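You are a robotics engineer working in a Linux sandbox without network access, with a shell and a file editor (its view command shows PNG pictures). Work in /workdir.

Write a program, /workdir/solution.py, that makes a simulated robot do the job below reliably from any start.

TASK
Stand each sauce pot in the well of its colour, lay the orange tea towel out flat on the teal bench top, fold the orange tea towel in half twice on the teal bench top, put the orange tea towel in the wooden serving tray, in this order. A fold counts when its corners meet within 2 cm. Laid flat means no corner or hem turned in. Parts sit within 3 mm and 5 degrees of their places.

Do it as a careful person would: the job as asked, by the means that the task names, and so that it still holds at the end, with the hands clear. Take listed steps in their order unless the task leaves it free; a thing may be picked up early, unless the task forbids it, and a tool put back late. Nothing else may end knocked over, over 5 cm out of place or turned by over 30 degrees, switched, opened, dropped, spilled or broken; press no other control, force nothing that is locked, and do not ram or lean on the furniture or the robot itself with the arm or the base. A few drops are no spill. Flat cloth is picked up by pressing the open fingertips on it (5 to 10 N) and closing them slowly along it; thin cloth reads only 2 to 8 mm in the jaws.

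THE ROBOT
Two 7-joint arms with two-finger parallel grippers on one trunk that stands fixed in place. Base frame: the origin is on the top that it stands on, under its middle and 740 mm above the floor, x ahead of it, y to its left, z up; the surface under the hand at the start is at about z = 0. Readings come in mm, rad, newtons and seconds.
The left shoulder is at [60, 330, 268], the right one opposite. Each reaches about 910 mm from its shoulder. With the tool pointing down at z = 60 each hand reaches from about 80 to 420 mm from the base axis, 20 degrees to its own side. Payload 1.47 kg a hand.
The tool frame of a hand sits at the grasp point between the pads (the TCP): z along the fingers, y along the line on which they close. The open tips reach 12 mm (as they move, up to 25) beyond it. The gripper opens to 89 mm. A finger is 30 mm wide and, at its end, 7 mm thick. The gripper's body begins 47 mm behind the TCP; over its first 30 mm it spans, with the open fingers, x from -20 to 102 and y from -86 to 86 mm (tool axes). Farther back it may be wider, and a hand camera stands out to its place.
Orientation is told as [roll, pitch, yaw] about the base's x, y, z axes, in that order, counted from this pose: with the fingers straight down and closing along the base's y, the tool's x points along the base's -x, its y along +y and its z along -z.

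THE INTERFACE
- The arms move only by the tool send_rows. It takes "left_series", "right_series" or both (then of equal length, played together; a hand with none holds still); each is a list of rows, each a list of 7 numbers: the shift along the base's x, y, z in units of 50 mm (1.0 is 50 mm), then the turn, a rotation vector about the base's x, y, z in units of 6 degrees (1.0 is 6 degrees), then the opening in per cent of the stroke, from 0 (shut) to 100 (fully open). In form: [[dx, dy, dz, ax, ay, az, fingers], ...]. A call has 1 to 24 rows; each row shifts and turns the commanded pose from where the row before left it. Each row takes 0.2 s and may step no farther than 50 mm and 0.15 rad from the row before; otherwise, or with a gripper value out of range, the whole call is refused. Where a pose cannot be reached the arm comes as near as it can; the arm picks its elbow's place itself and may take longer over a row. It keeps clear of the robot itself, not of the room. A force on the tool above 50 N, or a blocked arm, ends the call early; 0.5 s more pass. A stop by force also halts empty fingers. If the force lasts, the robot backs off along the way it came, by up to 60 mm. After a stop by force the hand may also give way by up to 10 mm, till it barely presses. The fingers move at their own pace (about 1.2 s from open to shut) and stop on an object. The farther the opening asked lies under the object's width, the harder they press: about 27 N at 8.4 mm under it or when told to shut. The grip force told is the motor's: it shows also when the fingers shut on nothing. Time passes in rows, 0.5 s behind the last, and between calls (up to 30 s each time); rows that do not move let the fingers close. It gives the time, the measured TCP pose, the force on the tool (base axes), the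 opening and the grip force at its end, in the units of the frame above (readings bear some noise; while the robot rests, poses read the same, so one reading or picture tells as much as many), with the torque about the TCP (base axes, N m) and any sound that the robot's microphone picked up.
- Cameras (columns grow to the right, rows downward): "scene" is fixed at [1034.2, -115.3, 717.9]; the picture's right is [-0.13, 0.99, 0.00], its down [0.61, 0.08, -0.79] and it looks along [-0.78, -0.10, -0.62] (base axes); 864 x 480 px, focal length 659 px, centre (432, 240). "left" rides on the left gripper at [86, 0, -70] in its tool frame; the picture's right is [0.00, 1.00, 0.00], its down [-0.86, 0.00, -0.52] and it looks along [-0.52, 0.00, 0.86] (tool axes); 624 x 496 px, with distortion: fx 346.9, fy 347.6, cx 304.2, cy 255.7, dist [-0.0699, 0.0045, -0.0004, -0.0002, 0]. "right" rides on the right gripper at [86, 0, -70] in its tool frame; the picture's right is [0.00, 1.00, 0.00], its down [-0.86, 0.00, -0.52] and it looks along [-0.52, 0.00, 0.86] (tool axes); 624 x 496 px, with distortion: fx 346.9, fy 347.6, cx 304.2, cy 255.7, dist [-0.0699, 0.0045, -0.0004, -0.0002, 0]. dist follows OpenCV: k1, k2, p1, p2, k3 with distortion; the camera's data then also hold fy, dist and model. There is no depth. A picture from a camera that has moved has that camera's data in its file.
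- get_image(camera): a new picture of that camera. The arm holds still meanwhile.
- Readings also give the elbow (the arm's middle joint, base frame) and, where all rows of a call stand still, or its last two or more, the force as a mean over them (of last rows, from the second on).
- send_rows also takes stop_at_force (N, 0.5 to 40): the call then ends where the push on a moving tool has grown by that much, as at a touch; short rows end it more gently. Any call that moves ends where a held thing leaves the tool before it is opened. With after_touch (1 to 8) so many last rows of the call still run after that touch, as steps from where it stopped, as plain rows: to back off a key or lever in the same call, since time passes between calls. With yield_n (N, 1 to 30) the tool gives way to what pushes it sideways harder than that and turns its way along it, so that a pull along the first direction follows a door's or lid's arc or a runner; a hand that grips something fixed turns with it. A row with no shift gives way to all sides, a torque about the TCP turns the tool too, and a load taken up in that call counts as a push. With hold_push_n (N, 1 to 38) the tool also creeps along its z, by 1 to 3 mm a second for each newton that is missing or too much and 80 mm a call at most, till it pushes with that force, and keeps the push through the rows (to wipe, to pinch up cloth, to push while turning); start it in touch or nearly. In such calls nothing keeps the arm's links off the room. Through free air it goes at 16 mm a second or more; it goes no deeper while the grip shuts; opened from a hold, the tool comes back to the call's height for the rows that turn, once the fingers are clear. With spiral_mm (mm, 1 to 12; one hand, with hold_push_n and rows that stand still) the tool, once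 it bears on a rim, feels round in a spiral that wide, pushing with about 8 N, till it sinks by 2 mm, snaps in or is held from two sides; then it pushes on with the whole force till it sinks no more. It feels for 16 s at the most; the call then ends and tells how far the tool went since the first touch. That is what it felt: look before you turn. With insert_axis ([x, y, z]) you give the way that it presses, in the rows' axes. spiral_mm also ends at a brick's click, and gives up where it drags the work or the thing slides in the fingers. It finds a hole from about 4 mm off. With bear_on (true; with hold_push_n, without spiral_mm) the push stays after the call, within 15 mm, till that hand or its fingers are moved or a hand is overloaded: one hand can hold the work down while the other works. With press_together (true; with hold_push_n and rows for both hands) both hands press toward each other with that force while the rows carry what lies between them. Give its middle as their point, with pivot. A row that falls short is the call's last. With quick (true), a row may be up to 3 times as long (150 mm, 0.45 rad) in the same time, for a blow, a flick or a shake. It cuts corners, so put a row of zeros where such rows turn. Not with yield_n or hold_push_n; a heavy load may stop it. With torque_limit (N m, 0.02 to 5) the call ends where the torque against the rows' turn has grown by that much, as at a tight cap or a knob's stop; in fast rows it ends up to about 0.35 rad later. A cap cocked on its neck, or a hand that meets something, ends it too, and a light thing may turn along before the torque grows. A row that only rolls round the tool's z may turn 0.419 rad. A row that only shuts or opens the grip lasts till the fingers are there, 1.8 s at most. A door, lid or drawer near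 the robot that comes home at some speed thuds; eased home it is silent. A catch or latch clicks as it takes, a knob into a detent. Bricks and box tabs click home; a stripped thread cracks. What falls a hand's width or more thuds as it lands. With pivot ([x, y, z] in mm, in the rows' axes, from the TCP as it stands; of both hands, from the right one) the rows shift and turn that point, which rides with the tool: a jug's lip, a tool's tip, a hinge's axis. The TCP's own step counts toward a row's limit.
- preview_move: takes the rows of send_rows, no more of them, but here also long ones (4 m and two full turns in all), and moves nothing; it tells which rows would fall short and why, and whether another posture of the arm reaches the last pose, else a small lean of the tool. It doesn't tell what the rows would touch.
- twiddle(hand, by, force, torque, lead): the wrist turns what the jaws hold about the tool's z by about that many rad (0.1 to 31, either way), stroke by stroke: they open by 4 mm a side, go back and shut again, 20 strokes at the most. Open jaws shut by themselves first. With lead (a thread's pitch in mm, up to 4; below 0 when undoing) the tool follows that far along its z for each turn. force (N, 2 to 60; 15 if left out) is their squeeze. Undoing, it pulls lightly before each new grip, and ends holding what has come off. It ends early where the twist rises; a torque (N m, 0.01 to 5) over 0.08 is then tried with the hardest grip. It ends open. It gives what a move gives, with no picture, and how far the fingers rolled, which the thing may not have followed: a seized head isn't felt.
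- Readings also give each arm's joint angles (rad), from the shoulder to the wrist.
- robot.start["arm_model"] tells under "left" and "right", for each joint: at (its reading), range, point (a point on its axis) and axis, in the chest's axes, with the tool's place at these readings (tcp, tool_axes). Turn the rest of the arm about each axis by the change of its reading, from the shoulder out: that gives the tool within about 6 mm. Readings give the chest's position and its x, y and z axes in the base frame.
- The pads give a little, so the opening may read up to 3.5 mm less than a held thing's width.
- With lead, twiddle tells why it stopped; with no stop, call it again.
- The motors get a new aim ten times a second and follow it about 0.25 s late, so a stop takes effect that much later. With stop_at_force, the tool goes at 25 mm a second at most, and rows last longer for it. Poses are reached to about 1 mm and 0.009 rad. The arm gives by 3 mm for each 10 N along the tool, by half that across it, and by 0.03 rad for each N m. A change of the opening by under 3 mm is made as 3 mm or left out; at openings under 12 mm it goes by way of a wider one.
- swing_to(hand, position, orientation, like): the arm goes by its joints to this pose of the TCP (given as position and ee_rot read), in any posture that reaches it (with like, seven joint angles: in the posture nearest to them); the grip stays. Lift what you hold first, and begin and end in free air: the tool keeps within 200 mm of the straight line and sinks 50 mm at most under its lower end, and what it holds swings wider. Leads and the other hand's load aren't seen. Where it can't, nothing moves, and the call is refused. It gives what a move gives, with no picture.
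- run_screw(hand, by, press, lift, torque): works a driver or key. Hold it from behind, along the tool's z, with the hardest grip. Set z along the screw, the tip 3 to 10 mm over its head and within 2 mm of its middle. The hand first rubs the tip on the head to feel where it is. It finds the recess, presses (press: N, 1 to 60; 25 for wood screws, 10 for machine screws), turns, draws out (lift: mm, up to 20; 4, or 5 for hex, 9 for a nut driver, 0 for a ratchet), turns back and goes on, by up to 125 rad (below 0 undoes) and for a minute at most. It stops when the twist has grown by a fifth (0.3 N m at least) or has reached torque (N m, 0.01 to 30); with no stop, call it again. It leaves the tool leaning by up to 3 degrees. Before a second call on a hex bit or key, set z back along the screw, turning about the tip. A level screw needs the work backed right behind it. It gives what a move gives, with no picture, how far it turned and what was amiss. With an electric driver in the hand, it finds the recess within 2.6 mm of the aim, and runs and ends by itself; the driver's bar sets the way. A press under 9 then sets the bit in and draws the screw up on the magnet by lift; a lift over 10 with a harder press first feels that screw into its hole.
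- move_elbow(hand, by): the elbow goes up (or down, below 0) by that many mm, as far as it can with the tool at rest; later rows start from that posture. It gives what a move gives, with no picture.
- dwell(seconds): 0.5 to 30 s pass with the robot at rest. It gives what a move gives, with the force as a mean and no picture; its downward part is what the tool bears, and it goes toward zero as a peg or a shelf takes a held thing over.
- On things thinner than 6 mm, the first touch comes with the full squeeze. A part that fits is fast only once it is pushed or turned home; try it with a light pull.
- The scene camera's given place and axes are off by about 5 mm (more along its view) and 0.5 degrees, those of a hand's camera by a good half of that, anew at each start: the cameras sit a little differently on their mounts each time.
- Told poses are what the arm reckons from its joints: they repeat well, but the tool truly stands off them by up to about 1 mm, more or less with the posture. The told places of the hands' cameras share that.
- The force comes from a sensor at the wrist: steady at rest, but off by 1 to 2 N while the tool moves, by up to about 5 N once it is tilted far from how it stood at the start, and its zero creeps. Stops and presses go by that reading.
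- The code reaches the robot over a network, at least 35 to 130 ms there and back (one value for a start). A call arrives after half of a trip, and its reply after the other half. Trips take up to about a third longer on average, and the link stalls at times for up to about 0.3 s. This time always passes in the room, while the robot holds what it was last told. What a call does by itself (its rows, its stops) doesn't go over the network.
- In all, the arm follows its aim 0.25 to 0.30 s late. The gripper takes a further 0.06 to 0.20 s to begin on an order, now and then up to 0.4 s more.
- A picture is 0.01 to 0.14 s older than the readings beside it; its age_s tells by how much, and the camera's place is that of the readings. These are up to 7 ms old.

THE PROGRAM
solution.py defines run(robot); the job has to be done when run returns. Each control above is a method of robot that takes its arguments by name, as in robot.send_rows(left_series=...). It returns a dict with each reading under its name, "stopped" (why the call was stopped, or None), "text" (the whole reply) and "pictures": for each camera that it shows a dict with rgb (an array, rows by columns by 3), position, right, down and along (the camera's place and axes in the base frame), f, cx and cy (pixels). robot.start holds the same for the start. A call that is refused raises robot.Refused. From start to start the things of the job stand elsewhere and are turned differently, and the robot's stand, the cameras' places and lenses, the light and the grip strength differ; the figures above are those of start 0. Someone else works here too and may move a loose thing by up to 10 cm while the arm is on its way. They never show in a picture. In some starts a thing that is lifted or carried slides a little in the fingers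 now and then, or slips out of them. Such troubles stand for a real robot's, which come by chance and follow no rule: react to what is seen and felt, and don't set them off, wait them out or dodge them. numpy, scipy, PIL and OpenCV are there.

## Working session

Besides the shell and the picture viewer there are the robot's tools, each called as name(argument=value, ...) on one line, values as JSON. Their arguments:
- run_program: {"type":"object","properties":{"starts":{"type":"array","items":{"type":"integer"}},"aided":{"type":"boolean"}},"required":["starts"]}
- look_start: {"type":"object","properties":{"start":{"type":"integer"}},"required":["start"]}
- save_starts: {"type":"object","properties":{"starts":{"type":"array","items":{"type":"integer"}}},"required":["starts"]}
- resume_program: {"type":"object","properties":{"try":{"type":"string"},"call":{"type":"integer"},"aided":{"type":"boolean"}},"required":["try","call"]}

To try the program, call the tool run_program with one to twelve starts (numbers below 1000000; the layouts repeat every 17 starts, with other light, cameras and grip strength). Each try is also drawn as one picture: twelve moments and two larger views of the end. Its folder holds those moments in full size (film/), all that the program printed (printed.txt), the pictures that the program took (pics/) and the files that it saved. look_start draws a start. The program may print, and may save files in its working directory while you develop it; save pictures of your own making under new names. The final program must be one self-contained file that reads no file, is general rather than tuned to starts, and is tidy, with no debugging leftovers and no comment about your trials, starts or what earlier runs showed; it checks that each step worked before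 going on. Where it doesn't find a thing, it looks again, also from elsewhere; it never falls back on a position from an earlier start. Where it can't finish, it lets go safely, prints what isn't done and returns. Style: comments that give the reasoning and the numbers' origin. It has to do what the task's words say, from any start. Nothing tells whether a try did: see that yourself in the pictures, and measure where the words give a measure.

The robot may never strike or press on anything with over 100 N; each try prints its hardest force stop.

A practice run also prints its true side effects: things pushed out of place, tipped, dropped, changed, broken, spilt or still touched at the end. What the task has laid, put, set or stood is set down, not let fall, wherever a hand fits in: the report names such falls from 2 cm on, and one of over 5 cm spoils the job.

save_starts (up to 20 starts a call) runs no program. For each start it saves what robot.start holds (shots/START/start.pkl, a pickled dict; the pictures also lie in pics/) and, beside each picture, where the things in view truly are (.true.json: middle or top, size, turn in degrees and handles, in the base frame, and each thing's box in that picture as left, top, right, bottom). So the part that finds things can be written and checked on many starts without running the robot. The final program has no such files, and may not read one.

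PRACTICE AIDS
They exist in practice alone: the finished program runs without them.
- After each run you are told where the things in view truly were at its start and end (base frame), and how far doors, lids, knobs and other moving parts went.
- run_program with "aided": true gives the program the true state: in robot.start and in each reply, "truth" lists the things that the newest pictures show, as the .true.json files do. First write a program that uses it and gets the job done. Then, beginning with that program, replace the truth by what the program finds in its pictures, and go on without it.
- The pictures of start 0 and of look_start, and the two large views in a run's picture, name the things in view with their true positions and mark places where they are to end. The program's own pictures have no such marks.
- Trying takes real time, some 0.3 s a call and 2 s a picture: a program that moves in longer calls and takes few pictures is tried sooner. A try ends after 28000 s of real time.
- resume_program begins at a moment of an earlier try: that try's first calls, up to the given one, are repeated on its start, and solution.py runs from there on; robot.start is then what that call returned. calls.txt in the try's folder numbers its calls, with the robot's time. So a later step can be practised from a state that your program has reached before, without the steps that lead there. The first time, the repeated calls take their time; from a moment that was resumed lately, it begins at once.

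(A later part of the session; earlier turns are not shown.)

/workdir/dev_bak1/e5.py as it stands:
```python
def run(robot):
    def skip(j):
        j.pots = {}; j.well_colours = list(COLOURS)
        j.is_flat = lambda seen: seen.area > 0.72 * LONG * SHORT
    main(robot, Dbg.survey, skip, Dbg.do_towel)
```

```bash
cd /workdir; ls runs/049_start35/ ; grep -n "def roll_out" -A22 runs/049_start35/*.py | head -60; cat dev/p3_pots.py
```

```text
calls.txt
film
film.png
log.txt
pics
printed.txt
solution.py
2229:    def roll_out(self, hand, way, run, z):
2230-        """Lets go of an end that stands up in the fingers. They open, and the rear one pushes it
2231-        over, just clear of the cloth under it, and presses it flat."""
2232-        here, gap = self.pose(hand), 44.0
2233-        place, self.gap[hand] = self.tips(hand)[:2], gap
2234-        poses = [dipped(here, at(place + (gap / 2 + s) * way, z), gap, way, -12.0) for s in (-2.0, run - 8)]
2235-        self.move({hand: poses[0]}, 4.0)
2236-        DEBUG_LOOK(self, hand)
2237-        self.move({hand: poses[1]}, 10.0)
2238-        DEBUG_LOOK(self, hand)
2239-        self.rub([hand], 6.0, way)
2240-        self.release([hand])
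2241-
2242-    def put_in_tray(self, seen, flips=(0, 180)):
2243-        """Held by the middle of its last crease, the folded towel hangs with its layers
2244-        fanned out. It is drawn in low over an end of the tray, which combs them together
2245-        and makes them trail. Tells whether it was lifted."""
2246-        middle, yaw, size = seen.box
2247-        inward = direction(yaw) * np.sign(direction(yaw) @ self.folded_toward)
2248-        edge, held = seen.end(-inward), CREASE_GAP - BESIDE
2249-        hang = size[0] - held + 4
2250-        up = [at(edge + run * inward, z) for run, z in ((0, 50), (0, hang + 30))]
2251-        plans = []


# --------------------------------------------------------------- the survey

SURE = 0.8   # pots score 0.85 or more, other patches 0.72 or less


class Survey(Room):
    """Finds the bench and the things on it, and how the hands' cameras are mounted."""

    def __init__(self, robot):
        super().__init__(robot)
        self.well_colours = None
        self.doubted = set()   # the colours of pots that may have toppled

    @property
    def wells(self):
        return dict(zip(self.well_colours, self.tray.wells))

    def stands(self, colour):
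        return colour in self.pots and dist(self.pots[colour][0], self.wells[colour]) < 5

    def set_tray(self, tray):
        """The pots that stand in their wells go where the tray goes."""
        standing = [c for c in COLOURS if self.well_colours and self.stands(c)]
        self.tray = tray
        self.pots.update({c: (self.wells[c], FLOOR_Z) for c in standing})

    def overviews(self, back=False):
        """Pictures of the whole bench from 500 mm up, each hand sweeping its half;
        with `back`, from other places, which show what lies behind the arms' feet."""
        stations = ([(400, 50, 175, 14), (400, 330, 180, 14), (410, 400, 180, -12), (330, 570, 195, 14)] if not back else
                    [(260, 70, 150, 0), (470, 200, 180, -10), (140, 640, 235, 0)])
        views = []
        self.gap = dict.fromkeys(HANDS, STROKE)
        for pair in zip(stations, stations[::-1]):
            goals = {h: Pose((x, side * y, 430), side * yaw, (lean, 0))
                     for h, side, (x, y, yaw, lean) in zip(HANDS, (1, -1), pair)}
            ways = {h: self.route(h, self.pose(h), goals[h]) for h in HANDS}
            for hand in HANDS:
                self.prepare(hand, ways[hand])
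            self.move(ways)
            views += [self.look(h) for h in HANDS]
        return views

    def survey(self):
        """Looks for everything afresh; where something is missing, from other places too."""
        if self.bench is None:
            # The arms may start with the wrist near its stop, so they first swing to a
            # plain posture, the one farther out first so that the other finds room.
            for hand in sorted(HANDS, key=lambda h: -self.pose(h).p[1] * self.shoulder[h][1]):
                self.swing(hand, Pose((400, self.shoulder[hand][1], 430), 180, (14, 0)))
        else:
            for hand in sorted(HANDS, key=lambda h: self.pose(h).p[1] * self.shoulder[h][1]):
                self.park(hand)
        views, tray = [], None
        for back in (False, True):
            views += self.overviews(back)
            bench = find_bench(views) if self.bench is None else self.bench
            tray = None if bench is None else find_tray(views, bench)
            if tray is None:
                continue
            # This search is good to 8 mm; a closer measure within that still holds.
            if self.tray is None or np.abs(tray.footprint - self.tray.footprint).max() > 12:
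                self.set_tray(tray)
            self.bench = bench
            self.heap = find_heap(views, bench, self.tray)
            self.note_pots(views)
            if self.heap and len(self.pots) == len(COLOURS):
                break
        LOG("survey", self.now["time"], self.bench, tray and (tray.middle, tray.yaw), self.heap, list(self.pots.items()))
        if tray is None:
            raise GiveUp("the tray was not found")

    def bench_places(self, step):
        places = Grid(self.bench.min(axis=0), self.bench.max(axis=0), step).xy.reshape(-1, 2)
        return places[depth_in(self.bench, places) > 0]

    def note_pots(self, views):
        places = self.bench_places(4.0)
        in_tray = depth_in(self.tray.footprint, places) > 0
        for colour in COLOURS:
            if self.well_colours and self.stands(colour):
                continue
            self.pots.pop(colour, None)
            for region, foot in ((places[~in_tray], 0.0), (places[in_tray], FLOOR_Z)):
                found = [f for f in (find_pot(v, colour, region, foot) for v in views) if f[0] > SURE]
                if found and colour not in self.pots:
                    best = max(found, key=lambda f: f[0])[1]
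                    self.pots[colour] = np.median([p for _, p in found if dist(p, best) < 20], axis=0), foot
            if self.well_colours and colour not in self.pots:
                grid = Grid(self.bench.min(axis=0), self.bench.max(axis=0), 4.0)
                patch = ndimage.uniform_filter(grid.share(views, colour, POT_RADIUS) * self.only_pot(colour, grid.xy), 7)
                if patch.max() > 0.25:
                    self.note_pot(colour, grid.place(np.unravel_index(patch.argmax(), patch.shape)))
                    self.doubted.add(colour)

    def note_pot(self, colour, place):
        self.pots[colour] = place, FLOOR_Z * (depth_in(self.tray.footprint, place) > 0)

    def only_pot(self, colour, places):
        """Where this colour can only be its pot's: off its well, the other pots' labels and
        the robot's white feet."""
        posts = self.posts((colour, "towel"))
        posts = np.r_[posts[posts[:, 3] == 0, :3], [(*self.wells[colour], RIM_RADIUS + 2)]]
        aside = np.linalg.norm(places[..., None, :] - posts[:, :2], axis=-1) - posts[:, 2]
        return (aside.min(axis=-1) > 4) & (depth_in(self.bench, places) > 0)

    def shape_in(self, view, colour):
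        return view and pot_shape(view, colour, *self.pots[colour], lambda places: self.only_pot(colour, places))

    def inspect(self, colour):
        """Looks straight down on a pot till two looks agree, since it may still be rolling.
        Returns the direction of its lid if it lies, else None."""
        for hand in sorted(HANDS, key=lambda h: abs(dist(self.pots[colour][0], self.shoulder[h][:2]) - 330)):
            for _ in range(4):
                old = self.pots[colour][0]
                shape = self.shape_in(self.look_at(hand, at(old, POT_RADIUS), 220, leans=(-18, 0, -40, 20)), colour)
                LOG("inspect", colour, hand, old, shape, TRUE(self, colour), self.now["time"])
                if not shape:
                    break
                self.note_pot(colour, shape[0])
                if dist(shape[0], old) < 3:
                    return shape[1]
        return None

    def sightings(self, hand, target, find):
        """What `find` makes of up to three close pictures, the hand turned three ways."""
        sides = [(-80, -55, -110), (0, 25, -25), (80, 55, 110)]
        if self.twist(hand, self.pose(hand)) > 0:
            sides.reverse()
        views = (self.look_at(hand, target, 235, twists) for twists in sides)
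        found = [(view, find(view)) for view in views if view is not None]
        return [(view, places) for view, places in found if places is not None]

    def calibrate_on_wells(self, hand):
        """Finds this hand's camera mount, and with it the wells to half a millimetre."""
        def rims(view):
            places, scores = find_rims(view, self.tray)
            return places if scores.min() > 0.05 else None

        seen = self.sightings(hand, at(self.tray.wells.mean(axis=0), RIM_Z), rims)
        if len(seen) < 2:
            return False
        mount, x, misfit = fit_mount(seen, RIM_Z, lambda x: Tray(x[:2], x[2]).wells,
                                     np.r_[self.tray.middle, self.tray.yaw])
        LOG("mount wells", hand, len(seen), mount, misfit)
        if misfit > 1.5:
            return False
        self.mount[hand], self.tray = mount, Tray(x[:2], x[2])
        votes = sum(rim_votes(*sighting) for sighting in seen)
        self.well_colours = [COLOURS[k] for k in optimize.linear_sum_assignment(-votes)[1]]
        return True

    def calibrate_on_pot(self, hand, colour):
        old, foot = self.pots[colour]

        def lid(view):
            score, place = find_pot(view, colour, square(old, 20), foot)
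            return place[None] if score > SURE else None

        seen = self.sightings(hand, at(old, foot + POT_HEIGHT), lid)
        if len(seen) < 2:
            return False
        mount, place, misfit = fit_mount(seen, foot + POT_HEIGHT, lambda x: x[None], old)
        LOG("mount pot", hand, len(seen), mount, misfit)
        if misfit > 1.5:
            return False
        self.mount[hand], self.pots[colour] = mount, (place, foot)
        return True

    def calibrate(self):
        """The wells are the best marks; a hand that is too far from them uses a pot."""
        first = self.nearer_hand(self.tray.wells.mean(axis=0))
        for _ in range(3):
            if self.calibrate_on_wells(first):
                break
            self.survey()
        else:
            raise GiveUp("the wells were not found")
        hand = other(first)
        foot = self.shoulder[hand][:2]
        if dist(self.tray.wells.mean(axis=0), foot) > 620 or not self.calibrate_on_wells(hand):
            handy = sorted(self.pots, key=lambda c: abs(dist(self.pots[c][0], foot) - 380))
            any(self.calibrate_on_pot(hand, colour) for colour in handy[:2])


# ------------------------------------------------------------------ the pots

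POT_GAP, RELEASE_GAP = 56.0, 45.0   # 10 mm a side to take a pot, 5 mm to let it go
GRASP_Z = 46.0                      # the pads' middle over the pot's foot: above the tray's wall


def pot_pose(place, foot, yaw, lean):
    """The hand round a pot; the pads' middle lies 10 mm beyond the TCP. The hand leans
    only about the line on which it closes, so the pads stay upright."""
    pose = Pose(np.zeros(3), yaw, (lean, 0))
    return pose.to(at(place, foot + GRASP_Z) - 10 * pose.axes[:, 2])


def lying_pose(place, foot, lid, turn, lean):
    """The hand round a lying pot, turned so far from its lid's direction: across it at the
    same spot as on a standing one, or over its ends. With the pads' middle 23 mm up,
    the tips' corners stay 3 mm off the bench."""
    pose = Pose(np.zeros(3), lid + turn, (lean, 0))
    along = 0.0 if turn % 180 else GRASP_Z - POT_HEIGHT / 2
    return pose.to(at(place + along * direction(lid), foot + 23) - 10 * pose.axes[:, 2])


def pot_points(lean):
    """The foot of a held pot, in the tool frame."""
    pose = pot_pose(np.zeros(2), 0.0, 0.0, lean)
    return (at(POT_RADIUS * direction(np.arange(0.0, 360.0, 45.0)), 0.0) - pose.p) @ pose.axes


class PotJob(Survey):
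    """Stands the pots in their wells."""

    def __init__(self, robot):
        super().__init__(robot)
        self.failed = set()   # (colour, hand, lean) with which the arm did not get through

    def strain(self, hand, colour, pose, gap):
        """The cost of having the hand round the pot in this pose; infinite if it cannot be."""
        above = self.approach(pose)
        if not (self.in_reach(hand, pose) and self.in_reach(hand, above)):
            return np.inf
        room = min(self.clearance(p, gap, (colour, "towel")) for p in (pose, pose.toward(above, 0.5), above))
        # The robot lets a hand near the other arm's foot or behind the mast only in some postures.
        cramped = (max(0.0, 200 - dist(pose.p[:2], self.shoulder[other(hand)][:2]))
                   + max(0.0, 130 - pose.p[0]) * (pose.p[1] * self.shoulder[hand][1] < 0)) / 12
        return abs(self.twist(hand, pose)) / 60 + 25 / min(room, 25) + cramped if room > 3 else np.inf

    def holds(self, hand, colour, place, foot, lean, gap):
        """The best ways, with their costs, to have the hand round the pot standing at this place."""
        poses = [pot_pose(place, foot, self.bearing(hand, place) + 180 + twist, lean) for twist in range(-150, 151, 10)]
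        options = sorted(((self.strain(hand, colour, pose, gap), pose) for pose in poses), key=lambda o: o[0])
        return [option for option in options[:8:3] if option[0] < np.inf]

    @staticmethod
    def approach(pose):
        return pose.moved(-75 * pose.axes[:, 2])

    def plan(self, colour, place, foot):
        """Finds a hand and its poses to take the pot from where it stands to the place."""
        plans = []
        for hand, lean in itertools.product(HANDS, (0, 15, -15, 30, -30, 42, -42)):
            takes = self.holds(hand, colour, *self.pots[colour], lean, POT_GAP)
            sets = self.holds(hand, colour, place, foot, lean, RELEASE_GAP) if takes else []
            cost = abs(lean) / 8 + 10 * ((colour, hand, lean) in self.failed)
            plans += [(cost + a + b + max(self.stretch(hand, p) for p in (take, put)) / 300, hand, take, put)
                      for a, take in takes for b, put in sets]
        for _, hand, take, put in sorted(plans, key=lambda p: p[0])[:40]:
            if (self.clear_route(hand, self.pose(hand), self.approach(take), POT_GAP, self.load[hand])
                    and self.clear_route(hand, take.moved(25 * UP), put.moved(30 * UP), 35,
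                                         pot_points(take.lean[0]), (colour,))):
                return hand, take, put
        return None

    def free_spots(self, colour, hand):
        """Some spots for a pot, on its way to its well, where this hand has room all round."""
        start, well = self.pots[colour][0], self.wells[colour]
        spots = [p for p in self.bench_places(30.0)
                 if 270 < dist(p, self.shoulder[hand][:2]) < 540 and dist(p, start) > 60 and p[0] > 170
                 and depth_in(self.bench, p) > 70 and self.room_at(at(p, 10)[None], (colour,)) > 55]
        return sorted(spots, key=lambda p: dist(p, start) + 0.5 * dist(p, well))[:80:8]

    def relay_plan(self, colour):
        """Where no one grip serves both ends, the pot first goes to a free spot from which
        the hand nearer the well can take it with any lean."""
        for spot in self.free_spots(colour, self.nearer_hand(self.wells[colour])):
            plan = self.plan(colour, spot, 0.0)
            if plan:
                return plan
        raise GiveUp("no way was found to reach the %s pot" % colour)

    def raising_plan(self, colour, lid):
        """A lying pot is taken with the fingers leaning toward its foot, and a quarter turn
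        about the line on which they close stands it up. The camera allows 42 degrees of
        lean its way and the box on the hand's back 65. Where there is no room for such a
        grip, the pot is first laid on a free spot, its lid toward the shoulder."""
        raising = [(0, -50, 40), (180, 25, -65), (180, 34, -56)]
        shifting = [(turn, lean, None) for lean in (0, -15, 15, -30, 30) for turn in (0, 180, 90, 270)]
        hands = sorted(HANDS, key=lambda h: dist(self.pots[colour][0], self.shoulder[h][:2]))
        for (turn, lean, raised), hand in itertools.product(raising + shifting, hands):
            take, gap = lying_pose(*self.pots[colour], lid, turn, lean), 80.0 if turn % 180 else POT_GAP
            if (colour, hand, lean) in self.failed or self.strain(hand, colour, take, gap) > 12:
                continue
            for spot in self.free_spots(colour, hand):
                if raised:
                    puts = self.holds(hand, colour, spot, 0.0, raised, RELEASE_GAP)
                else:
                    poses = [lying_pose(spot, 0.0, self.bearing(hand, spot) + 180 + k, turn, lean) for k in (0, 45, -45)]
                    puts = [(self.strain(hand, colour, pose, gap), pose) for pose in poses]
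                for cost, put in puts:
                    if cost < 4 and self.clearance(put, gap) > 10:
                        return hand, take, put, gap
        raise GiveUp("no way was found to stand the %s pot up" % colour)

    def has_pot(self, hand):
        """Gripped across or by its ends; the pads give a little."""
        return self.gap[hand] == 0 and min(abs(self.opening(hand) + 1 - w) for w in (2 * POT_RADIUS, POT_HEIGHT)) < 4.5

    def fail(self, colour, hand, pose):
        self.failed.add((colour, hand, pose.lean[0]))
        self.doubted.add(colour)

    def hover(self, colour, hand, take, gap):
        """Takes the open hand to just before the pot. Returns a picture from there, since
        the pot may have been moved meanwhile, or None."""
        self.park(other(hand))
        self.gap[hand] = gap
        if self.travel(hand, self.approach(take)):
            return self.look(hand)
        self.fail(colour, hand, take)
        self.park(hand)
        return None

    def grasp(self, colour, hand, take, **options):
        """Grips the pot from there and lifts it a little; tells whether the hand has it."""
        gap, way = self.gap[hand], [take.moved(-45 * take.axes[:, 2]), take]
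        del self.pots[colour]
        self.prepare(hand, way + [take.moved(75 * UP)])
        if self.reaches({hand: way}) and not self.move({hand: way}, 25.0, **options):
            self.settle(hand, take)
            self.grip({hand: 0.0})
            if self.has_pot(hand):
                self.move({hand: take.moved(25 * UP)}, 25.0)
                return True
        self.fail(colour, hand, take)
        self.let_go(hand, gap)
        return False

    def take_pot(self, colour, hand, take):
        """Returns the pose in which the standing pot was gripped, or None."""
        view = self.hover(colour, hand, take, POT_GAP)
        if view is None:
            return None
        old, foot = self.pots[colour]
        # Before an arm's white foot, only the sides of the white pot stand out.
        for span, enough in ((130, SURE), (8, 0.25)):
            score, place = find_pot(view, colour, square(old, span), foot)
            LOG("take", colour, hand, score, place, old, TRUE(self, colour))
            if score > enough:
                break
        else:
            self.fail(colour, hand, take)
            del self.pots[colour]
            return None
        self.pots[colour] = place, foot
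        take = pot_pose(place, foot, take.yaw, take.lean[0])
        if dist(place, old) > 15:
            self.doubted.add(colour)
        elif self.grasp(colour, hand, take):
            self.load[hand] = pot_points(take.lean[0])
            return take
        return None

    def raise_pot(self, colour, lid):
        hand, take, put, gap = self.raising_plan(colour, lid)
        LOG("raise", colour, hand, take.p, take.yaw, take.lean[0], put.p, put.yaw, put.lean[0], gap, self.now["time"])
        view = self.hover(colour, hand, take, gap)
        shape = self.shape_in(view, colour)
        if view is None or shape and dist(shape[0], self.pots[colour][0]) > 8:
            return
        if self.grasp(colour, hand, take, stop_at_force=15.0):
            self.move({hand: take.moved(70 * UP)}, 25.0)
            self.load[hand] = pot_points(put.lean[0]) if put.lean[0] != take.lean[0] else self.load[hand]
            if self.set_down(colour, hand, put, gap):
                self.failed.clear()
            else:
                self.give_back(colour, hand, take, gap)

    def let_go(self, hand, gap=RELEASE_GAP):
        self.grip({hand: gap})
        self.load[hand] = np.zeros((0, 3))
        self.move({hand: self.approach(self.pose(hand))}, 30.0)

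    def carry(self, hand, goal):
        return self.travel(hand, goal, 35.0) and self.has_pot(hand)

    def lower(self, hand, goal):
        """Lowers the held pot till it bears; tells how far above the goal the hand is then.
        Brushing a well's wall stays under 10 N."""
        self.move({hand: goal.moved(-1.5 * UP)}, 5.0, stop_at_force=10.0)
        LOG("lowered", self.pose(hand).p - goal.p, self.force(hand), bool(self.now["stopped"]))
        return self.pose(hand).p[2] - goal.p[2]

    def set_down(self, colour, hand, put, gap=RELEASE_GAP):
        """Sets the held pot on the bench or on the tray's floor and lets it go; tells
        whether it got there."""
        if not self.carry(hand, put.moved(20 * UP)):
            return False
        self.lower(hand, put)
        self.note_pot(colour, (put.p + 10 * put.axes[:, 2])[:2])
        self.let_go(hand, gap)
        return True

    def give_back(self, colour, hand, origin, gap=RELEASE_GAP):
        """After a carry that failed: the way was blocked, the tray has moved or the pot has
        slipped out. If the hand still has it, it goes back to where it was taken."""
        self.fail(colour, hand, origin)
        if not (self.has_pot(hand) and self.set_down(colour, hand, origin, gap)):
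            if self.has_pot(hand):
                raise GiveUp("the arm is held up with the %s pot" % colour)
            self.let_go(hand)
        self.survey()

    def sight_well(self, colour, hand, put):
        """Holds the pot so that the camera sees the well just past it, 12 degrees off the
        fingers' direction. Returns the well's place and how far the pot has slid, or None."""
        well = self.wells[colour]
        hovers = []
        for turn, depth, aside in itertools.product((0, 45, -45, 90, -90), (190.0, 225.0, 260.0), (0.21, 0.1)):
            hover = Pose(put.p, put.yaw + turn, put.lean)
            hover = hover.to(at(well, RIM_Z) - hover.axes @ (86 - aside * depth, 0, depth - 70))
            if hover.p[2] > 138 and self.in_reach(hand, hover):
                hovers.append(hover)
        for hover in hovers[:10:3]:
            if self.carry(hand, hover):
                break
            if not self.has_pot(hand):
                return None
        else:
            LOG("no hover")
            return (well, 0.0) if self.carry(hand, put.moved(70 * UP)) else None
        view, pose = self.look(hand), self.pose(hand)
        rim, score = climb(lambda p: rim_score(view, p), well, 9.0)
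        pads = pose.p + 10 * pose.axes[:, 2]
        drop = pot_drop(view, pads[:2], pads[2] - GRASP_Z)
        LOG("rim", colour, rim - well, score, rim_votes(view, rim[None])[0], "drop", drop, pads - (0, 0, 16), TRUE(self, colour))
        if score < 0.05 or COLOURS[rim_votes(view, rim[None]).argmax()] != colour:
            return None
        self.set_tray(Tray(self.tray.middle + rim - well, self.tray.yaw))
        return rim, drop

    def insert(self, colour, hand, put):
        """Takes the held pot into its well; tells whether it stands there."""
        for _ in range(3):
            sighted = self.sight_well(colour, hand, put)
            if sighted is None:
                return False
            well, drop = sighted
            goal = pot_pose(well, FLOOR_Z, put.yaw, put.lean[0])
            over = goal.moved((24 + drop) * UP)
            way = [goal.moved((70 + drop) * UP), over]
            self.prepare(hand, way + [goal, self.approach(goal)])
            if not self.reaches({hand: way + [goal]}) or self.move({hand: way}, 25.0):
                return False
            self.settle(hand, over)
            # The well is 18 mm deep, so a pot that bears within 8 mm of the floor is in it.
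            # One that has slid down in the fingers bears sooner: there the wall is felt for.
            seated = self.lower(hand, goal) <= 8
            if not seated and self.has_pot(hand):
                self.send({hand: [[0.0] * 7] * 4}, hold_push_n=8.0, spiral_mm=5.0, insert_axis=[0, 0, -1])
                high = self.pose(hand).p[2] - goal.p[2]
                seated = high <= 8 or high - drop <= 8 and "two sides" in self.now["text"]
                LOG("spiral", high, self.now["text"][:200])
            if seated and self.has_pot(hand):
                self.let_go(hand)
                self.pots[colour] = well, FLOOR_Z
                return True
            self.move({hand: self.pose(hand).moved(70 * UP)}, 25.0)
        return False

    def move_pot(self, colour):
        """One step toward the well: upright, to a spot from where it can be reached, or into it."""
        lid = self.inspect(colour) if colour in self.doubted else None
        if lid is not None:
            self.raise_pot(colour, lid)
            return
        plan = self.plan(colour, self.wells[colour], FLOOR_Z)
        hand, take, put = plan or self.relay_plan(colour)
        LOG("plan" if plan else "relay", colour, hand, take.p, take.yaw, take.lean[0], put.p, put.yaw, self.now["time"])
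        origin = self.take_pot(colour, hand, take)
        if origin and not (self.insert if plan else self.set_down)(colour, hand, put):
            self.give_back(colour, hand, origin)

    def check_pots(self):
        """Whether the four lids show in a row at the wells' pitch, which also tells where the
        tray is now. If they do not, even after a survey, the strays are forgotten."""
        for again in (False, True):
            if again:
                self.survey()
            row_middle = self.tray.wells.mean(axis=0)
            view = self.look_at(self.nearer_hand(row_middle), at(row_middle, FLOOR_Z + POT_HEIGHT), 260 + 40 * again)
            found = {c: find_pot(view, c, square(well, 22), FLOOR_Z) for c, well in self.wells.items() if view}
            LOG("check", [(score, place is not None and place - self.wells[c]) for c, (score, place) in found.items()])
            places = {c: place for c, (score, place) in found.items() if score > 0.5}
            if len(places) == len(COLOURS):
                tray = tray_from_rims(np.array(list(places.values())))
                if max(map(dist, tray.wells, places.values())) < 4:
                    self.set_tray(tray)
                    return True
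        for colour, well in self.wells.items():
            if colour not in places or dist(places[colour], well) > 10:
                del self.pots[colour]
        return False

    def stand_pots(self):
        for _ in range(30):   # eight moves at the most if all goes well
            if all(map(self.stands, COLOURS)) and self.check_pots():
                return
            if len(self.pots) < len(COLOURS):
                self.survey()
            todo = [c for c in self.pots if not self.stands(c)]
            if todo:
                # A pot that may have toppled is in the others' way. A well near an arm's foot
                # needs a leaning hand, so it is filled while its neighbours are empty.
                self.move_pot(min(todo, key=lambda c: (c not in self.doubted, min(dist(self.wells[c], s[:2]) for s in self.shoulder.values()))))
            elif len(self.pots) < len(COLOURS):
                break
        raise GiveUp("not in their wells: " + ", ".join(c for c in COLOURS if not self.stands(c)))
```

```bash
cd /workdir; cat dev/mock.py; cat dev/e5.py; sed -n 1,60p dev/p1_see.py; cat dev/tl.sh
```

```text
"""Crude kinematic stand-in for the robot: only for catching programming errors."""
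import sys, pickle, json, numpy as np, cv2, runpy, os
from scipy.spatial.transform import Rotation as Rot
G = runpy.run_path('/workdir/solution.py'); View=G['View']; at=G['at']; direction=G['direction']; rectangle=G['rectangle']
R0=np.diag([-1.,1,-1])
COL={'red':(195,85,77),'white':(238,238,228),'green':(108,160,95),'yellow':(220,183,80)}
SAID=set()
def once(*a):
    if (a[0],a[1]//15) not in SAID: SAID.add((a[0],a[1]//15)); print(*a)
class Cloth:
    def __init__(s,c,k):
        s.n=(16,11); U=np.stack(np.meshgrid(np.linspace(-199,199,16),np.linspace(-134,134,11),indexing='ij'),-1).reshape(-1,2); s.U=U
        a=k*1.1; W=U@direction([a*57,a*57+90]); s.X=at(c+np.c_[50*np.sin(W[:,0]/70)+.1*W[:,1],90*np.sin(W[:,1]/90)+.1*W[:,0]],1.)
        if os.environ.get('FLAT'): s.X=at(np.array([355,-340.])+U[:,::-1]*(1.04,1),1.)
        s.D=np.linalg.norm(U[:,None]-U,axis=2); s.I,s.J=np.nonzero(np.triu(s.D<40,1)); s.L=s.D[s.I,s.J]; s.pin={}
    def step(s,tips):
        if not s.pin and s.X[:,2].max()<3: return
        X=s.X; N=len(X)
        for _ in range(8):
            X[:,2]=np.maximum(X[:,2]-12,1)
            for it in range(8):
                d=X[s.J]-X[s.I]; l=np.linalg.norm(d,axis=1)+1e-6; e=(l-s.L)/l; air=(X[s.I,2]>3)|(X[s.J,2]>3); c=(np.where(e>0,e,np.maximum(e,-1)*.5*air))[:,None]*d*.22
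                w=np.where(X[:,2]>3,1,.5)
                for k in range(3): X[:,k]+=w*(np.bincount(s.I,c[:,k],N)-np.bincount(s.J,c[:,k],N))
                for h,(i,o) in s.pin.items():
                    d=X-tips[h]; l=np.linalg.norm(d,axis=1)+1e-6; X[:]=tips[h]+d*np.minimum(1,s.D[i]/l)[:,None]
                for h,(i,o) in s.pin.items(): X[i]=tips[h]
                X[:,2]=np.maximum(X[:,2],1)
    def taut(s,tips):
        return len(s.pin)==2 and np.linalg.norm(tips['left']-tips['right'])>s.D[s.pin['left'][0],s.pin['right'][0]]
class Robot:
    class Refused(Exception): pass
    def __init__(s,k):
        s.start=pickle.load(open(f'/workdir/shots/{k}/start.pkl','rb')); s.t=0; s.calls=0
        T={x['name']:x for x in json.load(open(f'/workdir/shots/{k}/pics/000_scene.true.json'))['things']}
        s.p={h:np.array(s.start[h+'_position']) for h in('left','right')}; s.R={h:R0.copy() for h in s.p}; s.g={h:89. for h in s.p}
        s.pots={c:at(T[n+' sauce pot']['centre'],0) for c,n in zip(COL,('chilli','garlic','mint','mango'))}
        s.tray=G['Tray'](T['serving tray']['top'][:2],T['serving tray']['yaw']+90); s.held={}
        s.bench=rectangle(np.array(T.get('teal bench top',{'top':[180,50]})['top'][:2]),0,np.array([690,1290]))
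        s.ch={h:G['Chain'](s.start['arm_model'][h],np.array(s.start['chest position'])) for h in s.p}; s.q={h:np.array(s.start[h+'_joint angles']) for h in s.p}; s.rear=0; s.swings=0
        s.cloth=Cloth(np.array(T['orange tea towel']['centre'][:2]),k)
    def reply(s,stopped=None):
        r={'stopped':stopped,'text':'every row is in reach','time':s.t,'pictures':{},'truth':[{'name':'towel','own_corners':s.cloth.X[[0,10,165,175]].round().tolist()}]}; s.calls+=1
        for h in s.p:
            y=330 if h=='left' else -330
            tw=G['wrap'](G['Pose'].of(s.p[h],s.R[h]).yaw-G['heading'](s.p[h][:2]-[60,y])-180)
            r.update({h+'_position':s.p[h].round(1).tolist(),h+'_ee_rot':Rot.from_matrix(s.R[h]@R0).as_euler('xyz').tolist(),h+'_opening':s.g[h],h+'_contact_force':[0,0,0],h+'_mean force':[0,0,0],h+'_gripper_force':0,h+'_elbow':s.ch[h].state(s.q[h])[0][3].tolist(),h+'_joint angles':s.q[h].tolist()})
        return r
    def send_rows(s,left_series=None,right_series=None,**k):
        json.dumps([left_series,right_series,k])
        if left_series and right_series: assert len(left_series)==len(right_series)
        for n in range(len(left_series or right_series)):
            for h,rows in (('left',left_series),('right',right_series)):
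                if rows is None: continue
                assert 1<=len(rows)<=24
                r=rows[n]
                q=3 if k.get('quick') else 1
                assert np.linalg.norm(r[:3])<=q and np.radians(6*np.linalg.norm(r[3:6]))<=.15*q and 0<=r[6]<=100,r
                s.p[h]=s.p[h]+50*np.array(r[:3]); s.R[h]=Rot.from_rotvec(6*np.array(r[3:6]),degrees=True).as_matrix()@s.R[h]
                s.q[h]=s.ch[h].solve(s.q[h],s.p[h],s.R[h])[0]; P,A,t,_=s.ch[h].state(s.q[h]); s.rear=min(s.rear,G['elbow_rear'](P[3,0],A[3,0]))
                if np.linalg.norm(t-s.p[h])>8: once('ik',s.calls,h,s.p[h].round(),t.round())
                if (s.q[h]<s.ch[h].range[:,0]).any() or (s.q[h]>s.ch[h].range[:,1]).any(): once('limit',s.calls,h,np.degrees(s.q[h]).round())
                g=r[6]*.89
                if g>36: s.held.pop(h,None)
                elif h not in s.held:
                    for c,p in s.pots.items():
                        if np.linalg.norm(p+[0,0,56]-s.p[h])<15: s.held[h]=(c,s.R[h].T@(p-s.p[h]))
                tip=s.p[h]+25*s.R[h][:,2]
                if g>10: s.cloth.pin.pop(h,None)
                elif g<1 and s.g[h]>5 and h not in s.held:
                    d=np.linalg.norm(s.cloth.X-tip,axis=1)
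                    if d.min()<28: s.cloth.pin[h]=(d.argmin(),0)
                s.g[h]=33. if h in s.held else max(g,(6. if os.environ.get('FLAT') else 3.)*(h in s.cloth.pin))
                if h in s.held: s.pots[s.held[h][0]]=s.p[h]+s.R[h]@s.held[h][1]
            tips={h:s.p[h]+25*s.R[h][:,2] for h in s.p}; s.cloth.step(tips)
            if k.get('stop_at_force')==3 and s.cloth.taut(tips): return s.reply('as was asked')
            if np.linalg.norm(s.p['left']-s.p['right'])<170: once('hands close',s.calls,s.p)
        s.t+=.2*len(left_series or right_series)+.6
        return s.reply()
    def preview_move(s,left_series=None,right_series=None,**k):
        if len(left_series or right_series)>24: print('long preview'); raise s.Refused()
        return s.reply()
    def dwell(s,seconds): return s.reply()
    def swing_to(s,hand,position,orientation,like=None):
        s.p[hand]=np.array(position); s.R[hand]=Rot.from_euler('xyz',orientation).as_matrix()@R0; q=np.array(like)
        for _ in range(6): q=s.ch[hand].solve(q,s.p[hand],s.R[hand])[0]
        s.q[hand]=q; s.t+=1.5; s.swings+=1; return s.reply()
    def get_image(s,camera):
        p=dict(s.start['pictures'][camera])
        if camera!='scene':
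            R=s.R[camera]; p.update(position=s.p[camera]+R@[86,0,-70],right=R@[0,1,0],down=R@[-.8556,0,-.5176],along=R@[-.5176,0,.8556])
        v=View(p); im=np.zeros_like(p['rgb']); im[:]=(110,120,60)
        def poly(P,c,dense=False):
            if dense: P=np.concatenate([np.linspace(a,b,40) for a,b in zip(P,np.roll(P,-1,0))])
            u=v.project(P); u=u[u[:,0]>-9000]
            if len(u)>2: cv2.fillPoly(im,[cv2.convexHull((u*16).astype(np.int32))],c,cv2.LINE_AA,4)
        poly(at(s.bench,0),(88,130,130),True); poly(at(s.tray.footprint,5),(120,97,68),True)
        poly(at(rectangle(s.tray.middle,s.tray.yaw,np.array([240,194])),16),(163,131,93),True); C=direction(np.arange(0,360,10.))
        X=s.cloth.X.reshape(16,11,3)
        for i in range(15):
            for j in range(10): poly(X[i:i+2,j:j+2].reshape(4,3),(190,118,70))
        for c,w in zip(COL,s.tray.wells): poly(at(w+23*C,24),COL[c]); poly(at(w+19*C,24),(120,97,68))
        for c,q in sorted(s.pots.items(),key=lambda i:-np.linalg.norm(i[1]-v.origin)): poly(np.r_[at(q[:2]+17.3*C,max(q[2],24*(q[2]>3))),at(q[:2]+17.3*C,q[2]+60)],COL[c])
        p['rgb']=im; cv2.imwrite('%03d.jpg'%s.calls,im[:,:,::-1]); r=s.reply(); r['pictures']={camera:p}; return r
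os.makedirs('/tmp/mock'+os.environ.get('M','')+'',exist_ok=True); os.chdir('/tmp/mock'+os.environ.get('M','')+'')
for k in sys.argv[1:]:
    os.system('rm -f /tmp/mock'+os.environ.get('M','')+'/*')
    r=Robot(int(k)); G['run'](r); print(k,'t=%.0f'%r.t,r.calls,'swings',r.swings,'rear %.0f'%r.rear,os.popen('grep -cE "^(plan|relay)" log.txt; grep -E "GIVEUP|FENCE|no travel|no hover|UNREACH|no pinch|Error" log.txt|head -6; tail -1 log.txt').read().replace('\n','; '),[round(float(np.linalg.norm(r.pots[c][:2]-w)),1) for c,w in zip(COL,r.tray.wells)])
def run(robot):
    def skip(j):
        j.pots = {}; j.well_colours = list(COLOURS)
        global is_folded
        real = is_folded
        is_folded = lambda seen, n: seen.share > (0.72, .3, .1)[n] and seen.share < (2, .72, .4)[n]
    main(robot, Dbg.survey, skip, Dbg.do_towel)


# ------------------------------------------------- finding the rigid things

# Sizes in mm, measured in the hand cameras' pictures.
POT_RADIUS, POT_HEIGHT = 17.3, 60.0
COLOURS = ("red", "white", "green", "yellow")
RIM_RADIUS, RIM_Z, WELL_PITCH = 21.0, 24.0, 48.0   # middle of the 4 mm wide rim
FLOOR_Z, WALL_Z = 6.0, 32.0                        # the tray's floor and wall top
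BOX = np.array([194.0, 240.0])                     # the tray without the wells' shelf
ROW_OFFSET, SHELF_END = 156.0, 182.0               # wells and shelf, from the box's middle


class Grid:
    """Square cells on the bench; the rows run along x, the columns along y."""

    def __init__(self, low, high, cell):
        self.low, self.cell = np.array(low, float), cell
        self.xy = np.stack(np.meshgrid(*(np.arange(a, b, cell) for a, b in zip(low, high)),
                                       indexing="ij"), axis=-1)

    def index(self, xy):
        return (np.asarray(xy, float) - self.low) / self.cell

    def place(self, index):
        return self.low + np.asarray(index, float) * self.cell

    def share(self, views, material, z):
        """For each cell, the share of the views seeing it that show the material."""
        shown, seen = 0.0, 0.3
        for view in views:
            shown = shown + view.sample(view.mask[material], at(self.xy, z))
            clear = view.mask[material] | ~(view.mask["dark"] | view.mask["white"])
            seen = seen + view.sample(clear, at(self.xy, z))
        return shown / seen


def square(middle, span):
    """Places 2 mm apart, up to `span` either way from the middle."""
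    return Grid(middle - span, middle + span, 2.0).xy.reshape(-1, 2)


def outline(mask):
    """The outer contour of the mask's largest patch, as (column, row) points."""
    contours = cv2.findContours(mask.astype(np.uint8), cv2.RETR_EXTERNAL, cv2.CHAIN_APPROX_NONE)[0]
    return max(contours, key=cv2.contourArea)[:, 0] if contours else np.zeros((0, 2), np.int32)


def depth_in(polygon, points):
    """How far the points lie inside a convex, anticlockwise polygon; below 0 outside."""
    edges = np.roll(polygon, -1, axis=0) - polygon
    inward = left_of(edges / np.linalg.norm(edges, axis=1, keepdims=True))
    return (np.asarray(points)[..., :2] @ inward.T - (polygon * inward).sum(axis=1)).min(axis=-1)


def rectangle(middle, yaw, size):
    signs = np.array([[-1, -1], [1, -1], [1, 1], [-1, 1]]) / 2
    return middle + signs * size @ direction([yaw, yaw + 90])


# towel log without truth
sed -n '/^area 1/,$p' runs/$1/log.txt | grep -vE "^(survey|  pairs|  scene|   ELBOW|left_|right_|   now|  end|area|   swivel|done|  hem|STATE -1|check)" | sed -E 's/^  pic #[0-9]+ [a-z]+ t ([0-9]+) \(([0-9.]+) \(\[[^]]*\] [-0-9.]+ (\[[^]]*\])\) (\[[^]]*\]) \[[^]]*\] (\[[^]]*\]).*/<\2 \4>/; s/ -> \[[^]]*\]//; s/^ +//; s/stopped in row//; s/; the comm.*//; s/\((left|right) \[[^]]*\] [-0-9.]+ ([0-9.]+)\)/\2/g; s/^pinch (\([^)]*\)).*/p\1/; s/^(span [0-9]+ -?1).*/\1/; s/^FLATTEN //; s/^TIDY drag (True|False) (\[[^]]*\]).* ([0-9]+)$/DRAG \2 \3/; s/^TIDY corner.* ([0-9.]+) ([0-9]+)$/CORNER \1 \2/; s/^length/l/' | cut -c1-${2:-70} | awk '/^(heap|trailed|hem|STATE|TRAY)/{printf "\n"} {printf "%s; ",$0}'; echo
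```

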